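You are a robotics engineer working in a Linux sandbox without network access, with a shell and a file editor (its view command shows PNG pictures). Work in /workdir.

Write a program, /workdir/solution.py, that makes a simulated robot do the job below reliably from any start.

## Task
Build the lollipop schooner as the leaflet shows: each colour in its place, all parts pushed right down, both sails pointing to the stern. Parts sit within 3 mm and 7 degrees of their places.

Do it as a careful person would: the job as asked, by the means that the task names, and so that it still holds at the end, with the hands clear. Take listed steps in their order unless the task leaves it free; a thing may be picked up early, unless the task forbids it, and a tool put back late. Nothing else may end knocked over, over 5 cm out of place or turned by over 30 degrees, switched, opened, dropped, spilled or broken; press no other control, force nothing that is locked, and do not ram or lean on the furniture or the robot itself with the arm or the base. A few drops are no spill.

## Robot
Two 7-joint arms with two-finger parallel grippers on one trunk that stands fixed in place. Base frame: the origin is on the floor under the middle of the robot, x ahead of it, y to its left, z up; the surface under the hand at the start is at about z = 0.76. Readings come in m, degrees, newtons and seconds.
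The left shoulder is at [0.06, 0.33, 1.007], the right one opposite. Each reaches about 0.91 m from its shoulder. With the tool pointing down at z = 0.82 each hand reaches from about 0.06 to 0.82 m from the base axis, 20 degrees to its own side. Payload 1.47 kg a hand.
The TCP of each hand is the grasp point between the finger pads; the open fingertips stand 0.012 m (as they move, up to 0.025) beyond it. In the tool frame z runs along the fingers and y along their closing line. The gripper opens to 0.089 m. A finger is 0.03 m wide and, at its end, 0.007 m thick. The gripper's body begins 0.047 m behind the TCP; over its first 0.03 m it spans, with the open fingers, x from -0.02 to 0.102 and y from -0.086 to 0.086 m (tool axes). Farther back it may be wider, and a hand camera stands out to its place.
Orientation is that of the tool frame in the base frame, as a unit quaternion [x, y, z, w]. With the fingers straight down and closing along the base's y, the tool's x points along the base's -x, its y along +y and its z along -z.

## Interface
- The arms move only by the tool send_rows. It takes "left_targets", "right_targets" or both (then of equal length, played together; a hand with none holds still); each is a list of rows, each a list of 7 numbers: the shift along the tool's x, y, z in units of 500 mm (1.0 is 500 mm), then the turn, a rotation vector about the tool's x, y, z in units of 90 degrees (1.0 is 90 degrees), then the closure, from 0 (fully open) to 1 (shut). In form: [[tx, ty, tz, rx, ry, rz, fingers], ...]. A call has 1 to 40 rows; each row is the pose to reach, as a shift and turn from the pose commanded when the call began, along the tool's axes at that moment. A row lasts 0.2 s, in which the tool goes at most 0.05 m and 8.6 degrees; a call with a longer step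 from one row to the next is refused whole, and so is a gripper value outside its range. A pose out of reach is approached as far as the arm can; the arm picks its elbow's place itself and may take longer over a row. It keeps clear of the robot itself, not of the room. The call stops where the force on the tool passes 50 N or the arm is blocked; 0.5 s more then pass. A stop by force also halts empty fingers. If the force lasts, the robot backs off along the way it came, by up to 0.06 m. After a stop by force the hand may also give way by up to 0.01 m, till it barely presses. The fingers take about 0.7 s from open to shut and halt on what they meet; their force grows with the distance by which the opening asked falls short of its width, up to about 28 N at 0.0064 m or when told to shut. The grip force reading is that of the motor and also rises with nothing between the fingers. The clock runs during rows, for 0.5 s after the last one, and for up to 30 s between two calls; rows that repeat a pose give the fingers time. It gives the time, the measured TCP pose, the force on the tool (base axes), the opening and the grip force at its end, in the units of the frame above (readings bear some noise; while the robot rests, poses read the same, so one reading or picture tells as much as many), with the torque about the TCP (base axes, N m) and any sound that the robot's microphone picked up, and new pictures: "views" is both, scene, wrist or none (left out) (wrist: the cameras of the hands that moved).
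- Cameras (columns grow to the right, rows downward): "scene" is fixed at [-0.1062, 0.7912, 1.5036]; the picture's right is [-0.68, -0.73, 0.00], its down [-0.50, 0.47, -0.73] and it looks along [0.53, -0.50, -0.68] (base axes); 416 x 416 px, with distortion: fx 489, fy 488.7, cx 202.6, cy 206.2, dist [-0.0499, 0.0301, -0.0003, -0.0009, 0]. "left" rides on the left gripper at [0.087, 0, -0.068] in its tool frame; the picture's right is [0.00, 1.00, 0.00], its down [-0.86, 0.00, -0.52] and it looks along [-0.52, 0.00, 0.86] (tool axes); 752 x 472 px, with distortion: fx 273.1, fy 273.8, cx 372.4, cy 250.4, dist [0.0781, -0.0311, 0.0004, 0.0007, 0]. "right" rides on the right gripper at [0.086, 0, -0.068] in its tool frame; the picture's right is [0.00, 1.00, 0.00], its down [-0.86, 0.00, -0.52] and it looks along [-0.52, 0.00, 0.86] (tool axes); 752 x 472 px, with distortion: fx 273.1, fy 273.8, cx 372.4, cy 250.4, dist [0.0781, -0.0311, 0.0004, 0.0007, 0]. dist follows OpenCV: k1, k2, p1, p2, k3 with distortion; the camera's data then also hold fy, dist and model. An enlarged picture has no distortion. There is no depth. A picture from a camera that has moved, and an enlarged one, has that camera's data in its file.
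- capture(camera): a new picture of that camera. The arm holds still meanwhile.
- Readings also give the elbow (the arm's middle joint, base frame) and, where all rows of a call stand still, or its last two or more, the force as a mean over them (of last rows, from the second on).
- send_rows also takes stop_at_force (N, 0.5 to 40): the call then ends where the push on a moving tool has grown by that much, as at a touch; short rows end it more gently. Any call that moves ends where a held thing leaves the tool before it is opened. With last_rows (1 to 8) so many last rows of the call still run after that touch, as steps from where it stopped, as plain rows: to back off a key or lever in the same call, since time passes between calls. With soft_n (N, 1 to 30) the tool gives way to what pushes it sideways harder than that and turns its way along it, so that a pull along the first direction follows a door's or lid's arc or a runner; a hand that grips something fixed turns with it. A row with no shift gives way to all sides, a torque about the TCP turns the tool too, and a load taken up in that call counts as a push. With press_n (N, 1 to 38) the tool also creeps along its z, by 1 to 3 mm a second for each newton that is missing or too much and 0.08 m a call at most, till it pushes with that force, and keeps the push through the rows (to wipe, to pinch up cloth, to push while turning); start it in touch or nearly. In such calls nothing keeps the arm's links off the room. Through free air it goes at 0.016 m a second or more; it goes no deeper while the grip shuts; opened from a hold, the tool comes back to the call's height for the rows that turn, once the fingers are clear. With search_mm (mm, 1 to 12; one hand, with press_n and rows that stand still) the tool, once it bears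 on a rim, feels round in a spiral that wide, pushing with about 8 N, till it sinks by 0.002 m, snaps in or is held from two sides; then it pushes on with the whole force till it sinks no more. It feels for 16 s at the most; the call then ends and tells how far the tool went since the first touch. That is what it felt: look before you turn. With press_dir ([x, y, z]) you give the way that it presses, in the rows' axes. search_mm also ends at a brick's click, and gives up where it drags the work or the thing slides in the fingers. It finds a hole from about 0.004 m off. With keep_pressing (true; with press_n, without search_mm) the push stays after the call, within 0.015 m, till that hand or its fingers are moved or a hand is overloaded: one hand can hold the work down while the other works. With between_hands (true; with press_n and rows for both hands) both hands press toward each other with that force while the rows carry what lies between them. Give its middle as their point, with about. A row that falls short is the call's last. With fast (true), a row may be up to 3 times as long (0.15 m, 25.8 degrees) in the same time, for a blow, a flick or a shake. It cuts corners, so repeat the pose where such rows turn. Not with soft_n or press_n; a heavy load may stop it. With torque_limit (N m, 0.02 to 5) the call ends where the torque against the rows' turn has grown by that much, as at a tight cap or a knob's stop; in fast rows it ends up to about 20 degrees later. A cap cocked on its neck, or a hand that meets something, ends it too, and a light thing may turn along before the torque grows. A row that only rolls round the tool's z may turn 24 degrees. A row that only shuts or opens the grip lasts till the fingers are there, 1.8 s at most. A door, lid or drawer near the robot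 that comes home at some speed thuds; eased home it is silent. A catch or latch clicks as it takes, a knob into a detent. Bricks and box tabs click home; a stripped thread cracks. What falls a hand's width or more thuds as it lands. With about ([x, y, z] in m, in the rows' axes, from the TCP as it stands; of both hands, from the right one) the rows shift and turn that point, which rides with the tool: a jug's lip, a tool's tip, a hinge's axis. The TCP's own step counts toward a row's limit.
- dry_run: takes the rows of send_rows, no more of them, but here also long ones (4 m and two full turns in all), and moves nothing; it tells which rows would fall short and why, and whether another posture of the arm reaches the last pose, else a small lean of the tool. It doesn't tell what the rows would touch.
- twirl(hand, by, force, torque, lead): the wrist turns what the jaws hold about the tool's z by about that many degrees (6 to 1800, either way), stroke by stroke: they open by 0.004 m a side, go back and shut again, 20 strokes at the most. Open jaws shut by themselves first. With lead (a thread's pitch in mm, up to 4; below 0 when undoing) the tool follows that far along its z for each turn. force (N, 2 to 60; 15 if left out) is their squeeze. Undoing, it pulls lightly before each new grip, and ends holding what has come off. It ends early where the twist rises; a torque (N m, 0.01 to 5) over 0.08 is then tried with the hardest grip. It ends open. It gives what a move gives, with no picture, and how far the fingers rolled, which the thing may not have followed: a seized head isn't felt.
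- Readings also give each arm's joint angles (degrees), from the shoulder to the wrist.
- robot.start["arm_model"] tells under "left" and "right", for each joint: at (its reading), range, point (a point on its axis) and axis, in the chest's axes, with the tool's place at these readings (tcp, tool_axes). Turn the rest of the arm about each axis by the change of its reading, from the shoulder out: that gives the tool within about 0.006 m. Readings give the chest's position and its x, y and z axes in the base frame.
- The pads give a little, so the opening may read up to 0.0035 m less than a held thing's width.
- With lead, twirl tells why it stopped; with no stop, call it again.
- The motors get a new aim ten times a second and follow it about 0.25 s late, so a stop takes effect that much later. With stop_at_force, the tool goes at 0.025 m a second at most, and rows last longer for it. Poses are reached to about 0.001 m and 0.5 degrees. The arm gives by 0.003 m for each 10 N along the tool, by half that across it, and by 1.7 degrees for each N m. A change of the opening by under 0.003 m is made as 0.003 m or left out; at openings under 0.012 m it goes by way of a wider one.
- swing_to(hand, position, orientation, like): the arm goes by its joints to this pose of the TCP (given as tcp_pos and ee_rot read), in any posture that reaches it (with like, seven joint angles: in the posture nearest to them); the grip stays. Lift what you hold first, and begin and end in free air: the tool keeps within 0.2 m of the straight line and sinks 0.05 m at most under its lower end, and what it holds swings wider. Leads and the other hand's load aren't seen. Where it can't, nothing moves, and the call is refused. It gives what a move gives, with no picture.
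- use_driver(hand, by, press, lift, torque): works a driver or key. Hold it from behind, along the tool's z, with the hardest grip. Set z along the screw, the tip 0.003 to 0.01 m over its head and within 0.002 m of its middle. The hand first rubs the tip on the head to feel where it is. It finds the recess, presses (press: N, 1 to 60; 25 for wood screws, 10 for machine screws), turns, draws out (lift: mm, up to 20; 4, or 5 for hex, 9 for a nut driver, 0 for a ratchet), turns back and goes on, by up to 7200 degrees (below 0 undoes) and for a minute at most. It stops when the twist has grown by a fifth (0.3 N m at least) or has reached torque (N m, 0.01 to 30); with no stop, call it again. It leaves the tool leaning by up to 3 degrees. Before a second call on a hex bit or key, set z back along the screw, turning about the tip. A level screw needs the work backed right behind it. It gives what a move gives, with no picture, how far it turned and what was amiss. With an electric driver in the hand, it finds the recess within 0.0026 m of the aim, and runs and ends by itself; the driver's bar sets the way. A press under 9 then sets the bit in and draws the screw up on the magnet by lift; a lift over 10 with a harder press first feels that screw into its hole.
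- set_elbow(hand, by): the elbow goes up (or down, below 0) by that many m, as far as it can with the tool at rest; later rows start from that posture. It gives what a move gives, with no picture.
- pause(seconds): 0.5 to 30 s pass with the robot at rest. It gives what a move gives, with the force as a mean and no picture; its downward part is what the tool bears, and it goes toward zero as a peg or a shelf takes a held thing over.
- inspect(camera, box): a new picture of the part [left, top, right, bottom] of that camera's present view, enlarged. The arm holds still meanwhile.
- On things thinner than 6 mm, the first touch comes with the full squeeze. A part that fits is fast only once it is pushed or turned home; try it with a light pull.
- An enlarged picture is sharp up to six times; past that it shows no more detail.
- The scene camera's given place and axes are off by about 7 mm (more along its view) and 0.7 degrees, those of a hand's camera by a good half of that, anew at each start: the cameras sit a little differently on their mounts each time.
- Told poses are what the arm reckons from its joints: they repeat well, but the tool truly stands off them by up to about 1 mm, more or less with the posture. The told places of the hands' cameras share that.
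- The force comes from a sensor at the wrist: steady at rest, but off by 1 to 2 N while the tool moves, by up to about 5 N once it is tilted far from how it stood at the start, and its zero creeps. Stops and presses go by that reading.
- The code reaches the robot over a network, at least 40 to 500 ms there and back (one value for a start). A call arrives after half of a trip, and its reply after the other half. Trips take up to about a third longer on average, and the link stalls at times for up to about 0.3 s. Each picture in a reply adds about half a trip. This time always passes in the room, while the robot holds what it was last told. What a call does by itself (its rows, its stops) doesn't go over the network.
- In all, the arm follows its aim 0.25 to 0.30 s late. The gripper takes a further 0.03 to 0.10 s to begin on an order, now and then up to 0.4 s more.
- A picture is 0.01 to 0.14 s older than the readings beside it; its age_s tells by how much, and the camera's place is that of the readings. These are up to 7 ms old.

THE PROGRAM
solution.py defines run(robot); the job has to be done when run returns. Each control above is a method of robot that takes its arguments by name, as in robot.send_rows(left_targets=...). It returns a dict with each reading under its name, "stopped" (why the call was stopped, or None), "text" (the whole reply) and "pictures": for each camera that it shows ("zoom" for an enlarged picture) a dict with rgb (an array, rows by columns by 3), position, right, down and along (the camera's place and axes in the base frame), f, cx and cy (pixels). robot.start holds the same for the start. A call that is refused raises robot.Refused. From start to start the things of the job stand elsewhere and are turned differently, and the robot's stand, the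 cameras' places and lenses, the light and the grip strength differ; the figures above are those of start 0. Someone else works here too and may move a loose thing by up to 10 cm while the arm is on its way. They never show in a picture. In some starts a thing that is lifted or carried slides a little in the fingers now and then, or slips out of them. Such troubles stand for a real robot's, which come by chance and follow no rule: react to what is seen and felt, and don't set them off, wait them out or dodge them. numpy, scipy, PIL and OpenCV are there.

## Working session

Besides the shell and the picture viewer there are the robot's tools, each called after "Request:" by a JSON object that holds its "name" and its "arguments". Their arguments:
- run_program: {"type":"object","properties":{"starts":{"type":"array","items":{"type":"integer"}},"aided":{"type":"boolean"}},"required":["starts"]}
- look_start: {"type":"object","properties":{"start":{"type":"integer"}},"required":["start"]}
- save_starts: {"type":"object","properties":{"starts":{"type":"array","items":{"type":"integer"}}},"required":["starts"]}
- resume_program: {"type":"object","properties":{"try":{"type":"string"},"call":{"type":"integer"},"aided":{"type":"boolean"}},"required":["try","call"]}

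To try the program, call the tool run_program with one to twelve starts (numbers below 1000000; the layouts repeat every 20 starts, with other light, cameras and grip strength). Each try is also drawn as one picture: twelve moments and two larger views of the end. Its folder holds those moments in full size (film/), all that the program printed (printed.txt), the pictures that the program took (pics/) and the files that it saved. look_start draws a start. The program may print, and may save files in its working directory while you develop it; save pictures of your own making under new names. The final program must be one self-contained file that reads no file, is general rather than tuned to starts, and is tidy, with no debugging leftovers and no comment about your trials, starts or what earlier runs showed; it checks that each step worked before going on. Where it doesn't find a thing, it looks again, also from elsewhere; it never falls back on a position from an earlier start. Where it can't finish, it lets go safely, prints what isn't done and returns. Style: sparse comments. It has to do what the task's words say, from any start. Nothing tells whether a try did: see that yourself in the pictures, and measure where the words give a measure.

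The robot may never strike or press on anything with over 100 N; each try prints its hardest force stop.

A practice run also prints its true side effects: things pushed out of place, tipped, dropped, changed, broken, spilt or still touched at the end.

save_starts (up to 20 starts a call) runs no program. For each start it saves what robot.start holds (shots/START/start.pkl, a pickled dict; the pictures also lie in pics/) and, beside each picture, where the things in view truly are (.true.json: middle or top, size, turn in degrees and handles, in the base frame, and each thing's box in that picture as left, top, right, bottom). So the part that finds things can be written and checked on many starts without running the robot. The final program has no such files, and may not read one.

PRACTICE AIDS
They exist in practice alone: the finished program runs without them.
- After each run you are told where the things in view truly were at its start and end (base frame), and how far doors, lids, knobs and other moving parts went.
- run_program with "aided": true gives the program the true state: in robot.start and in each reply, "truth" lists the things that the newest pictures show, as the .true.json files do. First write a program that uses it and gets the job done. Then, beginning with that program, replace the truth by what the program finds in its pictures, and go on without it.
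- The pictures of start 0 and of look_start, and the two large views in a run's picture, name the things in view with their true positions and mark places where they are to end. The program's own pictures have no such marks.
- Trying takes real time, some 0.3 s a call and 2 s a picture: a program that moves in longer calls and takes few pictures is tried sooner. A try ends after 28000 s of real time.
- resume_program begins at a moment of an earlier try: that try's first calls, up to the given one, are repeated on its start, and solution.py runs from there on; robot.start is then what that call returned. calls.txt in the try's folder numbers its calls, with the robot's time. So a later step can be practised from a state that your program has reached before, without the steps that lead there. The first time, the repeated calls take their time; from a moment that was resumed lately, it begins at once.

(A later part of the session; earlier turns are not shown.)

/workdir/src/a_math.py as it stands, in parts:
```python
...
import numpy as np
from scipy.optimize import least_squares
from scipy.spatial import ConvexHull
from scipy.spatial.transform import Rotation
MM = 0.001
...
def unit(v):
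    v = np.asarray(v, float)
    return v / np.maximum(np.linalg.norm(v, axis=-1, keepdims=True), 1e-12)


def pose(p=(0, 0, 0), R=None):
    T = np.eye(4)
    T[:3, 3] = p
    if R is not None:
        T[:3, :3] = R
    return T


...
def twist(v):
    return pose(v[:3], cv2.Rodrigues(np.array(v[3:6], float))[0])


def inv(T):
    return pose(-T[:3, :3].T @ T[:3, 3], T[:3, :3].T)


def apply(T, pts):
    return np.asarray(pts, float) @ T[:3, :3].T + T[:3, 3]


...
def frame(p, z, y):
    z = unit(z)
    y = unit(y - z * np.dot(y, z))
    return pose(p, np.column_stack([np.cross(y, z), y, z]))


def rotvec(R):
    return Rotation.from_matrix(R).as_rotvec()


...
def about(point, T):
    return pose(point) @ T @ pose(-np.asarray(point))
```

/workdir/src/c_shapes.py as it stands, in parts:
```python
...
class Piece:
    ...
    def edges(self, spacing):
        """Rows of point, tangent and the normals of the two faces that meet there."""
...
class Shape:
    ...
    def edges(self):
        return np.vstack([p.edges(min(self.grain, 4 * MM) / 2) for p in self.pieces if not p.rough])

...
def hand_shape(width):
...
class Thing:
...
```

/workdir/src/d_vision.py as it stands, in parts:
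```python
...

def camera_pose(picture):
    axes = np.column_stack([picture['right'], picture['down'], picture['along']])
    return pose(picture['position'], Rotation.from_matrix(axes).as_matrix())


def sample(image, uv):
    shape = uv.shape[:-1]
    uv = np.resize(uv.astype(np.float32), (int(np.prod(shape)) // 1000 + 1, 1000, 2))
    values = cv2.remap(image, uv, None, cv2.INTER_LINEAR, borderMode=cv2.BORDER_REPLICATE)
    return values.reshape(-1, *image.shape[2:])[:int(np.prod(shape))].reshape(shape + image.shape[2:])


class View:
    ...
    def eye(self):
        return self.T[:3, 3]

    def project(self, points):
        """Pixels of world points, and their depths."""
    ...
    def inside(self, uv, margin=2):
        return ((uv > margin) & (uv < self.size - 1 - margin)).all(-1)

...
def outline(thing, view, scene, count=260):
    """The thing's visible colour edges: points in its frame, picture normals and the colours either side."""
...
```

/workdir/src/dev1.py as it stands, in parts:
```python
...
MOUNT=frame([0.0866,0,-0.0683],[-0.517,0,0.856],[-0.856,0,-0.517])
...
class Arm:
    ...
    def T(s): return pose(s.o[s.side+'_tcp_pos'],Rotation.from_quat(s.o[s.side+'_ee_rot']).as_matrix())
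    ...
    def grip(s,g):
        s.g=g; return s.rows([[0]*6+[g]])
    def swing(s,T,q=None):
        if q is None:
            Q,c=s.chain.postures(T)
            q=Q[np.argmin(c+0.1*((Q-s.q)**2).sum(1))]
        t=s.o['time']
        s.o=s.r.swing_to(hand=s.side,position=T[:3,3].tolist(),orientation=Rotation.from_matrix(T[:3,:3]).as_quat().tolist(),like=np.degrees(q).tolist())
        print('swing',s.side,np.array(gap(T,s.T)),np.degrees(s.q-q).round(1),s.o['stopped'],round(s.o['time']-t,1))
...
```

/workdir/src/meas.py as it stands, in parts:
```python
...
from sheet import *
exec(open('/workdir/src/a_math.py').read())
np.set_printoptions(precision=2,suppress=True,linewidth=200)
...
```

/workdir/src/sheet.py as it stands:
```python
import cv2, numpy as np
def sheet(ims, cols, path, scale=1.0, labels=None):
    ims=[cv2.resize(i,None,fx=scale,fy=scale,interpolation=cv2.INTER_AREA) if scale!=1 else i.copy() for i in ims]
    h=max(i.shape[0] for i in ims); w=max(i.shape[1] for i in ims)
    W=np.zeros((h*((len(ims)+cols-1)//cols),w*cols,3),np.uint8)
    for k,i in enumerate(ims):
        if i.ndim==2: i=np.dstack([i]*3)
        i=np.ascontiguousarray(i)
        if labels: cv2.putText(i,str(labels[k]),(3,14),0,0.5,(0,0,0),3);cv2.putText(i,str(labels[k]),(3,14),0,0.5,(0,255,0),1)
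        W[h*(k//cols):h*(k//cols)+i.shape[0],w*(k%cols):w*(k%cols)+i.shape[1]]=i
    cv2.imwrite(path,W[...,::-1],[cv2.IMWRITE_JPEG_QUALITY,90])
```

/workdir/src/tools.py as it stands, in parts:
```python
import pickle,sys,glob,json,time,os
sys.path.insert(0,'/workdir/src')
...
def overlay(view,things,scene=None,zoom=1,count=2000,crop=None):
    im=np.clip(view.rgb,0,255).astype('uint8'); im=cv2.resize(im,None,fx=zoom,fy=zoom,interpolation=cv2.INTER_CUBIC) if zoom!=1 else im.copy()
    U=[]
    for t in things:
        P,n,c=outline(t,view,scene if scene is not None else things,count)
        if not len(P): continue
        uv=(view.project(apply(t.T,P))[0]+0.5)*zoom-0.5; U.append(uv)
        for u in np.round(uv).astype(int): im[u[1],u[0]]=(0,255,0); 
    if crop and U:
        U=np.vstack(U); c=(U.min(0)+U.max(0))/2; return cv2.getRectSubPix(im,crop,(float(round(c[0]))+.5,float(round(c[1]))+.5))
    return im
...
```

View /workdir/v/right.jpg

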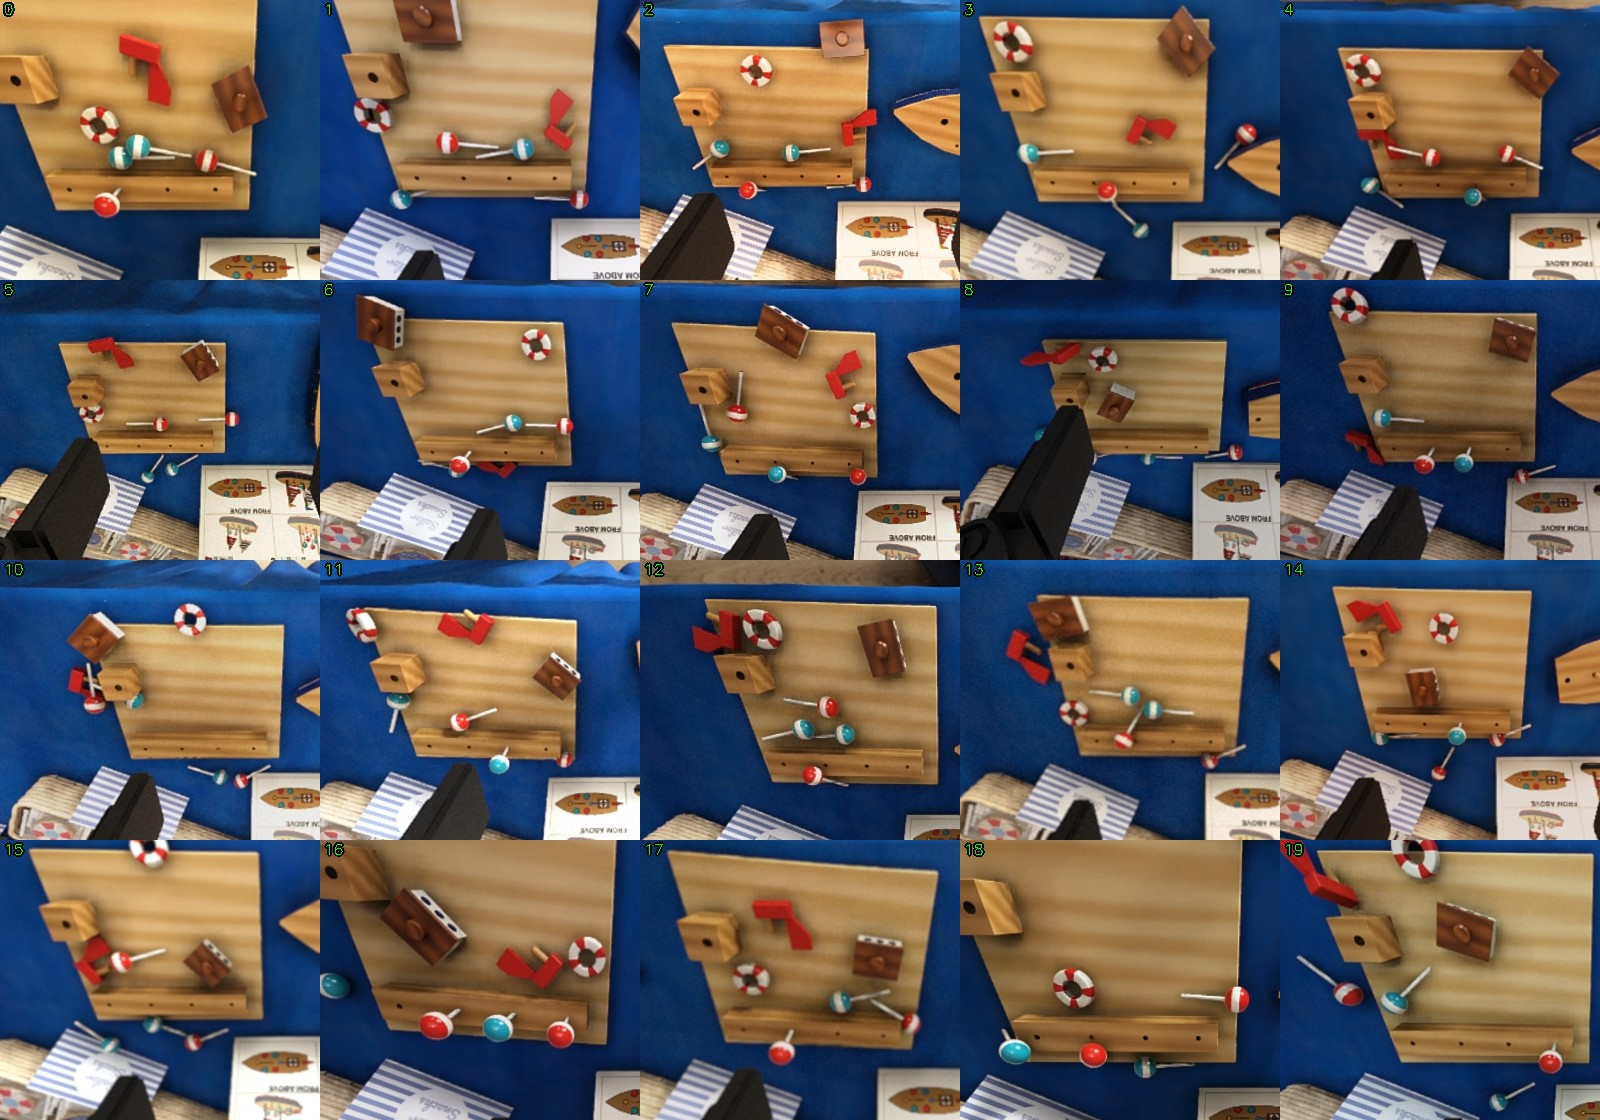

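View /workdir/v/left.jpg

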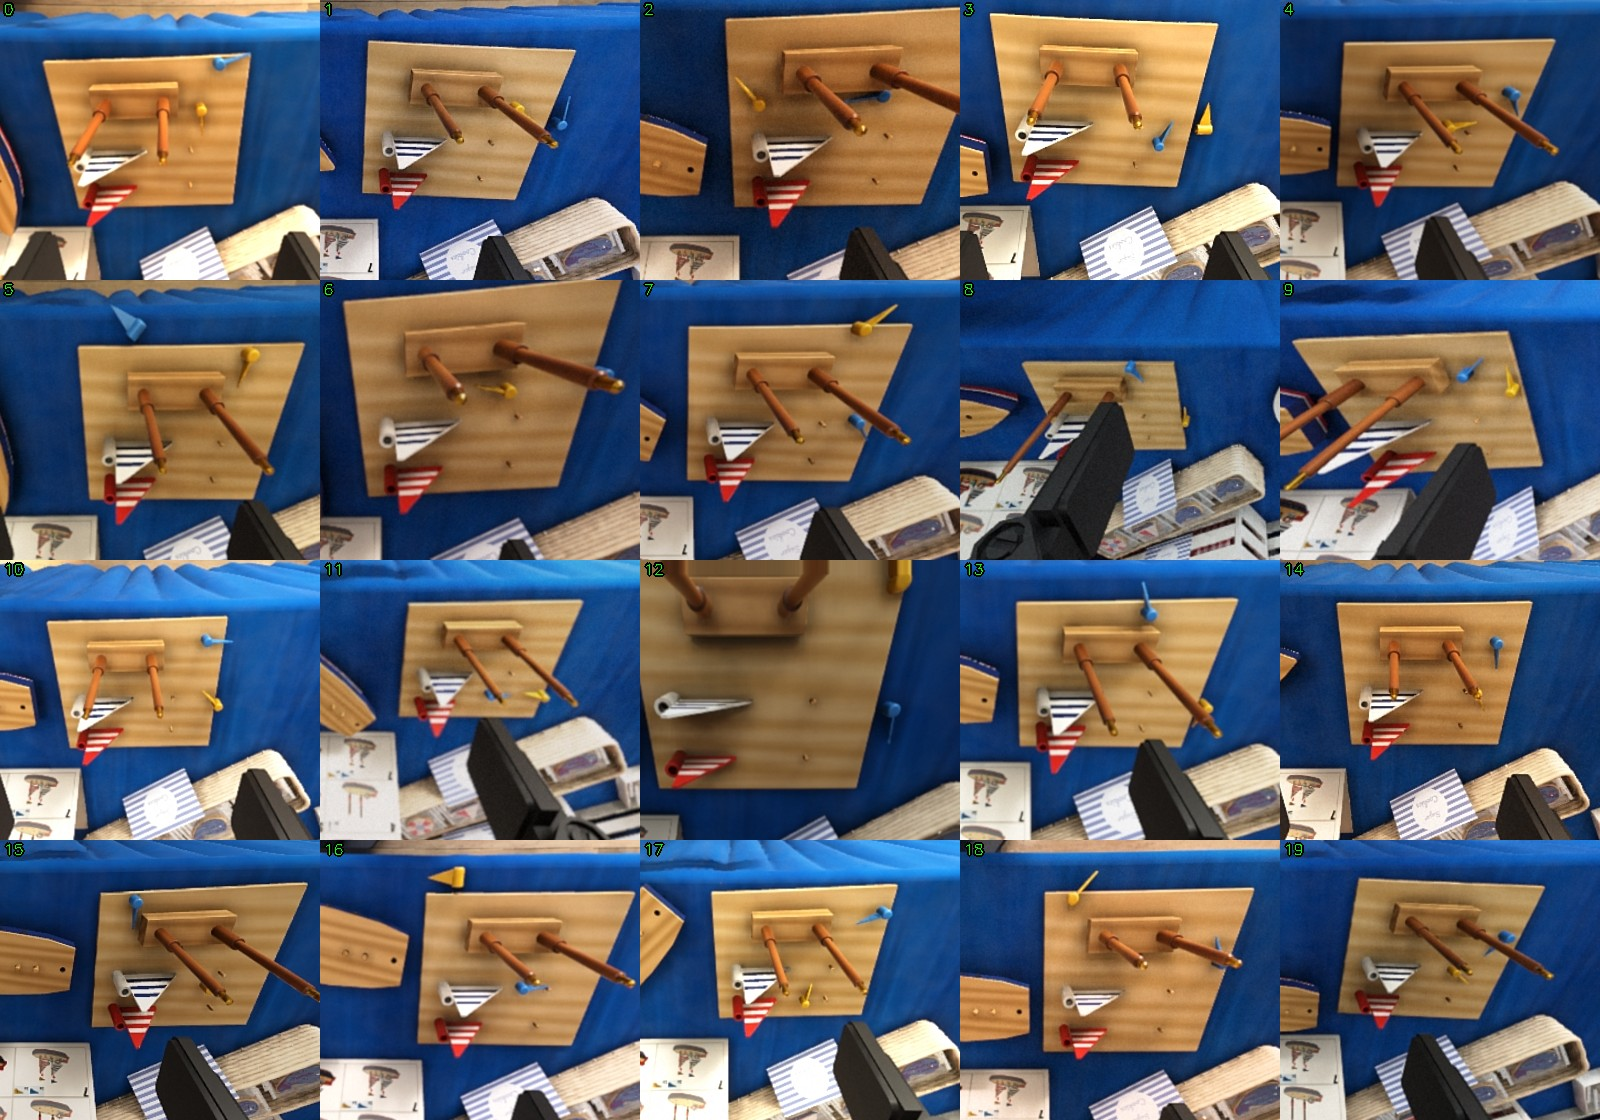

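```bash
cd /workdir; python3 - <<'EOF'
s=open('src/d_vision.py').read()
s=s.replace('''def camera_pose(picture):''','''# Colour, then mean and spread of log(R/G), log(B/G) and log(brightest channel).
PALETTE = [
    (RED, 1.35, -0.2, 5.1, 0.3, 0.2, 0.5), (RED, 0.9, -0.15, 5.4, 0.2, 0.12, 0.2),
    (BROWN, 0.62, -0.6, 4.9, 0.14, 0.25, 0.45), (BROWN, 0.42, -0.6, 5.45, 0.08, 0.3, 0.12),
    (WOOD, 0.25, -0.55, 5.2, 0.1, 0.15, 0.35), (WOOD, 0.07, -0.5, 5.55, 0.07, 0.17, 0.05),
    (YELLOW, 0.22, -1.6, 5.3, 0.15, 0.4, 0.35), (TEAL, -1.05, 0.03, 5.1, 0.4, 0.1, 0.4),
    (BLUE, -0.85, 0.38, 5.25, 0.25, 0.12, 0.3), (CLOTH, -1.55, 0.68, 4.9, 0.35, 0.17, 0.35),
    (WHITE, 0.04, -0.08, 5.35, 0.08, 0.13, 0.3), (NAVY, -0.05, 0.7, 4.5, 0.2, 0.3, 0.6),
    (DARK, 0.1, -0.1, 3.6, 0.25, 0.25, 0.55)]


def colour_features(rgb):
    c = np.log(rgb + 8.0)
    return np.stack([c[..., 0] - c[..., 1], c[..., 2] - c[..., 1], c.max(-1)], -1)


def colour_table():
    """For each RGB cell, how likely each colour is."""
    features = colour_features(np.indices((64, 64, 64)).reshape(3, -1).T * 4 + 2)
    table = np.full((len(features), CLOTH + 1), 1e-6, np.float32)
    table[:, ANY] = 0.01
    for colour, *numbers in PALETTE:
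        mean, spread = np.reshape(numbers, (2, 3))
        table[:, colour] += (1 + (((features - mean) / spread) ** 2).sum(1) / 12) ** -7.5 / spread.prod() / 16
    return table / table.sum(1, keepdims=True)


COLOURS = colour_table()


def colour_cell(rgb):
    c = np.clip(rgb, 0, 255).astype(np.int32) >> 2
    return (c[..., 0] << 12) + (c[..., 1] << 6) + c[..., 2]


def camera_pose(picture):''')
s+='''

def edge_candidates(view, uv, normal, colours, reach):
    """For each search line, the offsets (px) and merits of the three likeliest edges."""
    s = np.arange(-reach - 3, reach + 4)
    line = uv[:, None] + s[None, :, None] * normal[:, None]
    side = normal[:, None, ::-1] * [1, -1]
    rgb = (sample(view.rgb, line) + sample(view.rgb, line + side) + sample(view.rgb, line - side)) / 3
    slope = np.linalg.norm(rgb[:, 2:] - rgb[:, :-2], axis=2)
    before, here, after = slope[:, 1:-3], slope[:, 2:-2], slope[:, 3:-1]
    offset = s[3:-3] + np.clip(0.5 * (after - before) / np.maximum(2 * here - before - after, 1e-3), -0.5, 0.5)
    cells = colour_cell(rgb)
    A, B = (COLOURS[cells, colours[:, k, None]] * (colours[:, k, None] != ANY) for k in (0, 1))

    def match(mine, theirs, known, a, b):
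        mine, theirs = np.maximum(mine[:, a], mine[:, b]), np.minimum(theirs[:, a], theirs[:, b])
        return 0.1 + 0.9 * np.maximum(mine, (1 - theirs) * np.where(known, 0.35, 1)[:, None] * both)

    both = 1.0
    merit = match(A, B, colours[:, 0] != ANY, np.s_[:-6], np.s_[1:-5]) * match(B, A, colours[:, 1] != ANY, np.s_[6:], np.s_[5:-1])
    contrast = here / (rgb[:, 3:-3].max(2) + 40)
    merit *= (here >= before) * (here > after) * contrast ** 2 / (contrast ** 2 + 0.1 ** 2) * view.inside(line[:, 3:-3])
    best = np.argsort(-merit, axis=1)[:, :3]
    return np.take_along_axis(offset, best, 1), np.take_along_axis(merit, best, 1)


def spread(shift, degrees, axes=None):
    """Information matrix of a pose that is known to `shift` mm and `degrees`, along and about the axes."""
    sigma = np.r_[np.broadcast_to(shift, 3) * MM, np.radians(np.broadcast_to(degrees, 3))]
    R = np.kron(np.eye(2), np.eye(3) if axes is None else axes[:3, :3])
    return R @ np.diag(sigma ** -2.0) @ R.T


def fit(priors, views, scene, ranges=(4, 2, 1)):
    """Moves the things (keys of `priors`) till their edges meet those in the views.

    All views but the first may shift a little as well. Sets each thing's support and covariance.
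    """
    things = list(priors)
    movers = things + list(views[1:])
    prior = block_diag(*priors.values(), *[spread(0.6, 0.06)] * (len(views) - 1))
    scene = things + [t for t in scene if t not in priors]
    total = np.zeros(len(prior))
    for span in ranges:
        rows = []
        for v, view in enumerate(views):
            for i, thing in enumerate(things):
                points, normal, colours = outline(thing, view, scene)
                if len(points) < 6:
                    continue
                points = apply(thing.T, points)
                uv, depth = view.project(points)
                g = np.stack([((view.project(points + 1e-4 * e)[0] - uv) * normal).sum(1) / 1e-4 for e in np.eye(3)], 1)
                J = np.zeros((len(points), len(prior)))
                J[:, 6 * i:6 * i + 6] = np.hstack([g, np.cross(points - thing.middle, g)])
                if v:
                    k = 6 * (len(things) + v - 1)
                    J[:, k:k + 6] = -np.hstack([g, np.cross(points - view.eye, g)])
                reach = int(np.clip(span * MM * view.f[0] / np.median(depth), 3, 45))
                offsets, merits = edge_candidates(view, uv, normal, colours, reach)
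                rows.append((J, offsets, merits, np.full(len(J), reach), np.full(len(J), i)))
        if not rows:
            rows = [(np.zeros((1, len(prior))), np.zeros((1, 3)), np.zeros((1, 3)), np.ones(1), np.full(1, -1))]
        J, offsets, merits, reach, owner = (np.concatenate(c) for c in zip(*rows))
        step = np.zeros(len(prior))
        for share in (0.6, 0.6, 0.45, 0.3, 0.3, 0.2, 0.15, 0.1):
            sigma = np.maximum(share * reach, 0.9)
            w = merits * np.exp(-0.5 * ((offsets - (J @ step)[:, None]) / sigma[:, None]) ** 2)
            held = w.sum(1) / (w.sum(1) + 0.12)
            aim = (w * offsets).sum(1) / (w.sum(1) + 1e-9)
            weight = held / (2.0 * np.sqrt(sigma)) ** 2
            H = J.T @ (J * weight[:, None]) + prior
            step = np.linalg.solve(H, J.T @ (weight * aim) - prior @ total)
        total += step
        for k, mover in enumerate(movers):
            centre = mover.middle if k < len(things) else mover.eye
            mover.T = about(centre, twist(step[6 * k:6 * k + 6])) @ mover.T
    covariance = np.linalg.inv(H)
    for i, thing in enumerate(things):
        thing.lines = int((owner == i).sum())
        thing.support = held[owner == i].sum() / max(thing.lines, 1)
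        thing.covariance = covariance[6 * i:6 * i + 6, 6 * i:6 * i + 6]
'''
s=s.replace(" * np.where(known, 0.35, 1)[:, None] * both)"," * np.where(known, 0.35, 1)[:, None])").replace("    both = 1.0\n","")
open('src/d_vision.py','w').write(s)
s=open('src/a_math.py').read()
s=s.replace("from scipy.optimize import least_squares\n","from scipy.linalg import block_diag\n")
open('src/a_math.py','w').write(s)
s=open('src/tools.py').read()
s=s.replace("import pickle,","from scipy.optimize import least_squares\nimport pickle,")
s=s.replace("for u in np.round(uv).astype(int): im[u[1],u[0]]=(0,255,0); ","for u in np.round(uv).astype(int): im[max(u[1]-(zoom>2),0):u[1]+1,max(u[0]-(zoom>2),0):u[0]+1]=(0,255,0)")
s+="MOUNT0=frame([0.0864,0,-0.0682],[-0.517,0,0.856],[-0.856,0,-0.517])\n"
open('src/tools.py','w').write(s)
s=open('src/sheet.py').read()
s=s.replace("[cv2.IMWRITE_JPEG_QUALITY,90]","[cv2.IMWRITE_JPEG_QUALITY,92,cv2.IMWRITE_JPEG_SAMPLING_FACTOR,cv2.IMWRITE_JPEG_SAMPLING_FACTOR_444]")
open('src/sheet.py','w').write(s)
EOF
sed -i 's/^import pickle,sys$/import pickle,sys\nfrom scipy.optimize import least_squares/' src/meas.py
python3 - <<'EOF'
exec(open('/workdir/src/tools.py').read())
ims=[]
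for s,side in ((0,'left'),(0,'right'),(3,'left')):
    S=pickle.load(open(f'shots/{s}/start.pkl','rb')); p=S['pictures'][side]; v=View(p,MOUNT0.copy())
    h=Thing('hand',np.eye(4),hand_shape(0.0888))
    fit({h:spread(3,0.3)},[v],[],(5,3,2,1)); print(h.T[:3,3]*1000,np.degrees(rotvec(h.T[:3,:3])),h.support,h.lines)
    v.rgb=255*(v.rgb/255)**0.55
    im=overlay(v,[h],zoom=3); ims+= [im[295*3:,70*3:310*3],im[295*3:,450*3:690*3]]
sheet(ims,2,'v/a.jpg')
EOF
```

```text
[-1.65  2.22  1.25] [ 0.11 -0.13  0.01] 0.7464047858920496 130
[ 2.88  0.97 -8.98] [-0.24 -0.08  0.16] 0.8025807726547913 118
[-2.73  0.86 -4.33] [-0.01 -0.08  0.04] 0.763527306075171 121
```

View /workdir/v/a.jpg

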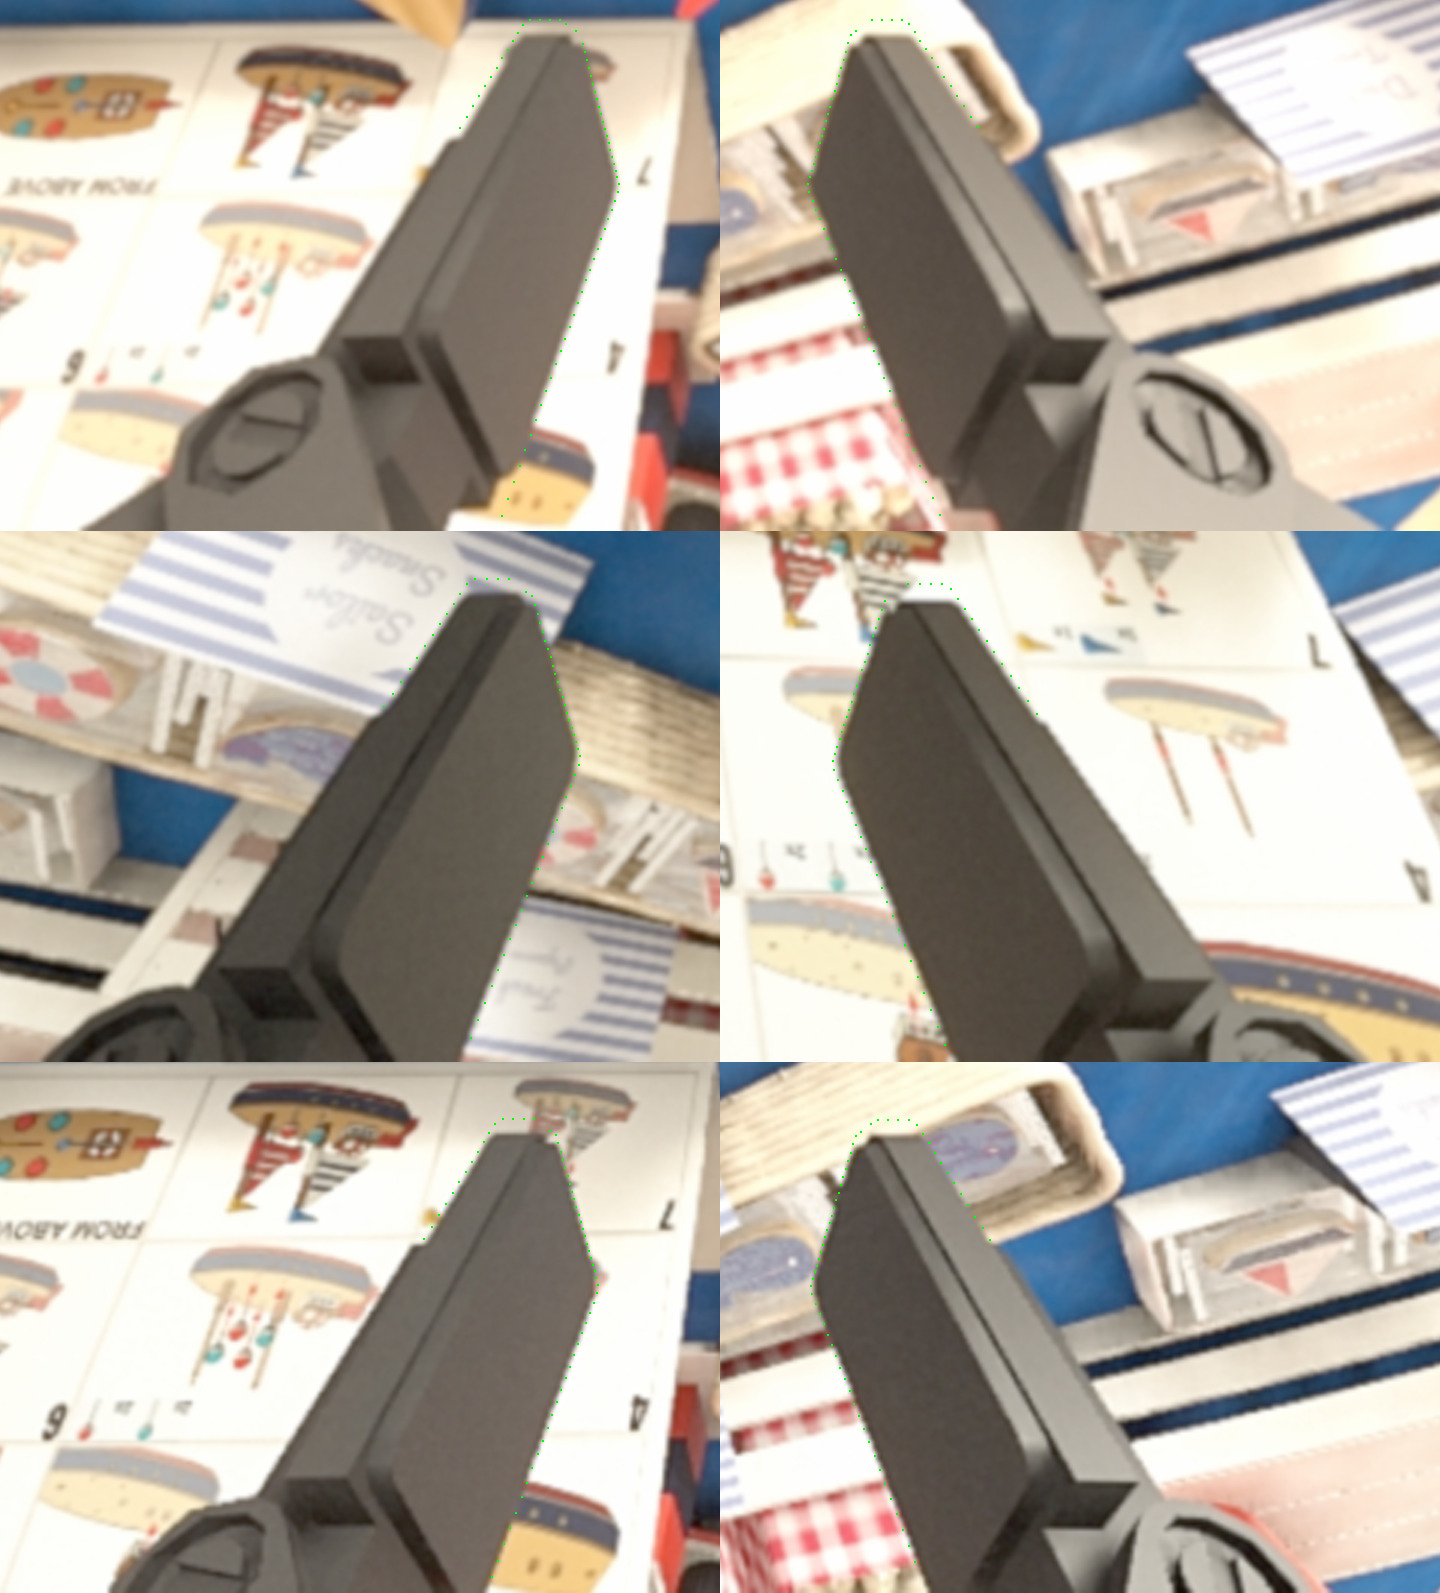

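```bash
cd /workdir; cat src/a_math.py src/b_kin.py src/dev1.py > solution.py; cat >> solution.py <<'EOF'
def run(robot):
    R = Arm(robot, 'right'); L = Arm(robot, 'left')
    c=np.array([0.42,0.08,1.05])
    R.grip(0.8); L.grip(0.8)
    def trial(name,TR,TL,back=0.10):
        R.swing(TR); L.swing(TL@pose([0,0,-back]))
        rows=[[0,0,0.004*k/0.5,0,0,0,0.8] for k in range(1,31)]
        o=robot.dry_run(left_targets=rows); print(name,{k:v for k,v in o.items() if k not in('pictures','truth')})
        L.swing(frame([0.35,0.45,1.12],-Z,Y))
    zr=unit([0,1,-0.6]); zl=unit([0,-1,-0.6])
    tip=lambda p,z,y: frame(p-z*0.025,z,y)
    trial('angled, parallel closing',tip(c,zr,-X),tip(c,zl,X))
    trial('tip to tip crossed',tip(c,Y,-X),tip(c,-Y,Z))
    trial('right angle',tip(c,-Z,-X),tip(c+[0,0.016,0.015],-Y,X))
    R.swing(frame([0.45,-0.1,1.0],-Z,Y))
    def where():
        p=robot.inspect(camera='right',box=[300,200,320,215])['pictures']['zoom']
        C=pose(p['position'],Rotation.from_matrix(np.column_stack([p['right'],p['down'],p['along']])).as_matrix())
        return C@inv(MOUNT)
    t=time.time(); T0=where(); print(time.time()-t); cmd=np.zeros(3)
    for d in [(1,0,0),(1,0,0),(-1,0,0),(0,1,0),(0,-.5,0),(0,-.5,0),(0,0,5),(0,0,10),(0,0,10),(0,0,-25),(0,0,25),(.5,0,0),(0,0,0)]:
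        o=R.rows([list(np.array(d)*MM/0.5)+[0,0,0,0.8]]*2); cmd+=d
        D=inv(T0)@where(); print(cmd,D[:3,3]*1000-cmd,np.degrees(rotvec(D[:3,:3])),(inv(T0)@R.T)[:3,3]*1000-cmd)
EOF
```

```text
(no output)
```

Request:
{"name": "run_program", "arguments": {"starts": [6]}}

```text
start 6: the program ran to its end; ended at 57 s after 42 calls; force stops 0; side effects: none; picture: runs/006_start6/film.png
truly, at the start (base frame, m): boat hull middle [0.454, 0.104, 0.789], turned -173.0 degrees; mast middle [0.38, 0.365, 0.867], turned -86.0 degrees; red sail middle [0.531, 0.287, 0.817], turned -86.0 degrees; yellow pennant middle [0.423, 0.371, 0.779], turned 81.0 degrees; mast middle [0.385, 0.29, 0.867], turned -86.0 degrees; white sail middle [0.465, 0.293, 0.817], turned -86.0 degrees; blue pennant middle [0.407, 0.468, 0.779], turned 76.0 degrees; red lollipop middle [0.493, -0.161, 0.782], turned 178.0 degrees; teal lollipop middle [0.496, -0.244, 0.782], turned -164.0 degrees; teal lollipop middle [0.574, -0.356, 0.782], turned 161.0 degrees; red lollipop middle [0.536, -0.294, 0.811], turned -90.0 degrees; white cabin middle [0.346, -0.367, 0.786], turned -22.0 degrees; small lifebuoy middle [0.37, -0.169, 0.775], turned 61.0 degrees; red rudder middle [0.575, -0.264, 0.775], turned 138.0 degrees; rigging board middle [0.452, 0.349, 0.782], turned -86.0 degrees; striped menu card middle [0.694, 0.406, 0.802], turned -55.0 degrees
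truly, at the end (base frame, m): boat hull middle [0.454, 0.104, 0.789], turned -173.0 degrees; mast middle [0.38, 0.364, 0.867], turned -96.0 degrees; red sail middle [0.531, 0.287, 0.817], turned -86.0 degrees; yellow pennant middle [0.423, 0.371, 0.779], turned 81.0 degrees; mast middle [0.385, 0.29, 0.867], turned -86.0 degrees; white sail middle [0.465, 0.293, 0.817], turned -86.0 degrees; blue pennant middle [0.407, 0.468, 0.779], turned 76.0 degrees; red lollipop middle [0.493, -0.161, 0.782], turned 178.0 degrees; teal lollipop middle [0.496, -0.244, 0.782], turned -164.0 degrees; teal lollipop middle [0.574, -0.356, 0.782], turned 161.0 degrees; red lollipop middle [0.536, -0.294, 0.811], turned -90.0 degrees; white cabin middle [0.346, -0.367, 0.786], turned -22.0 degrees; small lifebuoy middle [0.37, -0.169, 0.775], turned 61.0 degrees; red rudder middle [0.575, -0.264, 0.775], turned 138.0 degrees; lollipop board middle [0.462, -0.265, 0.785], turned -90.0 degrees; schooner leaflet middle [0.72, 0.03, 0.893], turned -90.0 degrees
swing right [0.0007 0.3367] [-1.6 -0.1  1.7  0.1 -0.3  0.4  0.3] None 5.0
swing left [0.0008 0.3393] [ 1.7  0.1 -1.3 -0.1 -0.6 -0.4  0.2] None 8.8
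angled, parallel closing {'stopped': None, 'text': 'every row is in reach', 'every row is in reach': ''}
swing left [0.0008 0.2562] [ 0.1  0.  -0.2 -0.1 -0.2 -0.   0.2] None 2.2
swing right [0.0004 0.0992] [-38.6  53.7  66.5 -10.3 -93.3  51.   63.8] None 10.4
swing left [0.0005 0.2292] [ 7.2  2.7 -6.4  0.1 -1.1 -2.4  0.5] None 7.6
tip to tip crossed {'stopped': None, 'text': 'every row is in reach', 'every row is in reach': ''}
swing left [0.0006 0.3801] [-0.2 -0.4 -0.1  0.4  0.3 -0.3 -0.2] None 4.5
swing right [0.0004 0.2292] [ 0.8 -0.3 -1.   0.2  0.3 -0.2 -0.3] None 14.4
swing left [0.0008 0.2807] [ 5.1  4.6 -3.7  0.2 -1.9 -4.4  0.7] None 8.0
right angle {'stopped': None, 'text': 'every row is in reach', 'every row is in reach': ''}
swing left [0.0006 0.2562] [ 0.  -0.2  0.  -0.  -0.1 -0.   0.1] None 2.8
swing right [0.0004 0.1146] [-0.5  0.1  0.5 -0.1 -0.   0.1 -0.1] None 12.0
1.4147636890411377
[1. 0. 0.] [ 0.5849 -0.2485 -0.3195] [-0.0044 -0.0128  0.0364] [ 0.2155 -0.2233  0.2192]
[2. 0. 0.] [ 0.3055  0.3642 -0.1934] [0.0058 0.0049 0.0204] [-0.1849  0.2775  0.6187]
[1. 0. 0.] [ 0.2004 -0.4539 -0.0999] [0.0111 0.     0.0276] [ 0.0157 -0.4234  0.4194]
[1. 1. 0.] [ 0.5894  0.253  -0.2133] [-0.014  -0.0079  0.0431] [ 0.3144 -0.0232  0.3182]
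[1.  0.5 0. ] [ 0.5955  0.5448 -0.2057] [-0.017  -0.003   0.0508] [0.3145 0.3768 0.3183]
[1. 0. 0.] [ 0.1062 -0.3578  0.0074] [-0.0102  0.0049  0.047 ] [-0.1841 -0.6236  0.3196]
[1. 0. 5.] [ 0.1167 -0.2645  0.4192] [0.0149 0.0128 0.0344] [-0.2833 -0.2193  0.9193]
[ 1.  0. 15.] [ 0.1492 -0.1623  0.0577] [0.0256 0.0383 0.0296] [-0.081  -0.3114  0.6193]
[ 1.  0. 25.] [-0.058  -0.1336  0.1459] [0.0222 0.0305 0.0184] [-0.279  -0.0034  0.8191]
[1. 0. 0.] [ 0.2664 -0.2549  0.5568] [-0.017  -0.0285  0.0508] [-0.0844 -0.3233  0.6193]
[ 1.  0. 25.] [0.051  0.3537 0.2574] [0.0275 0.0383 0.0228] [-0.2792  0.1965  0.719 ]
[ 1.5  0.  25. ] [1.1019 0.1828 0.1948] [-0.0141 -0.003   0.0373] [ 0.421  -0.1024  0.719 ]
[ 1.5  0.  25. ] [1.0113 0.1749 0.2067] [-0.0112  0.0049  0.0402] [ 0.321  -0.1025  0.719 ]
```

```bash
cd /workdir; cut -c1-900 runs/005_start6/printed.txt
```

```text
cut: runs/005_start6/printed.txt: No such file or directory
```

```bash
cd /workdir; ls; ls src runs v | head -150; wc -l src/*
```

```text
pics
runs
shots
solution.py
src
start0
v
runs:
002_start0
003_start0
004_start0
006_start6

src:
a_math.py
b_kin.py
c_shapes.py
d_vision.py
dev0.py
dev1.py
meas.py
sheet.py
tools.py

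v:
H.npy
a.jpg
b.jpg
dl.npy
dr.npy
leaf.jpg
left.jpg
right.jpg
scenes0.jpg
scenes1.jpg
   95 src/a_math.py
  100 src/b_kin.py
  237 src/c_shapes.py
  206 src/d_vision.py
   35 src/dev0.py
   42 src/dev1.py
   29 src/meas.py
   11 src/sheet.py
   26 src/tools.py
  781 total
```

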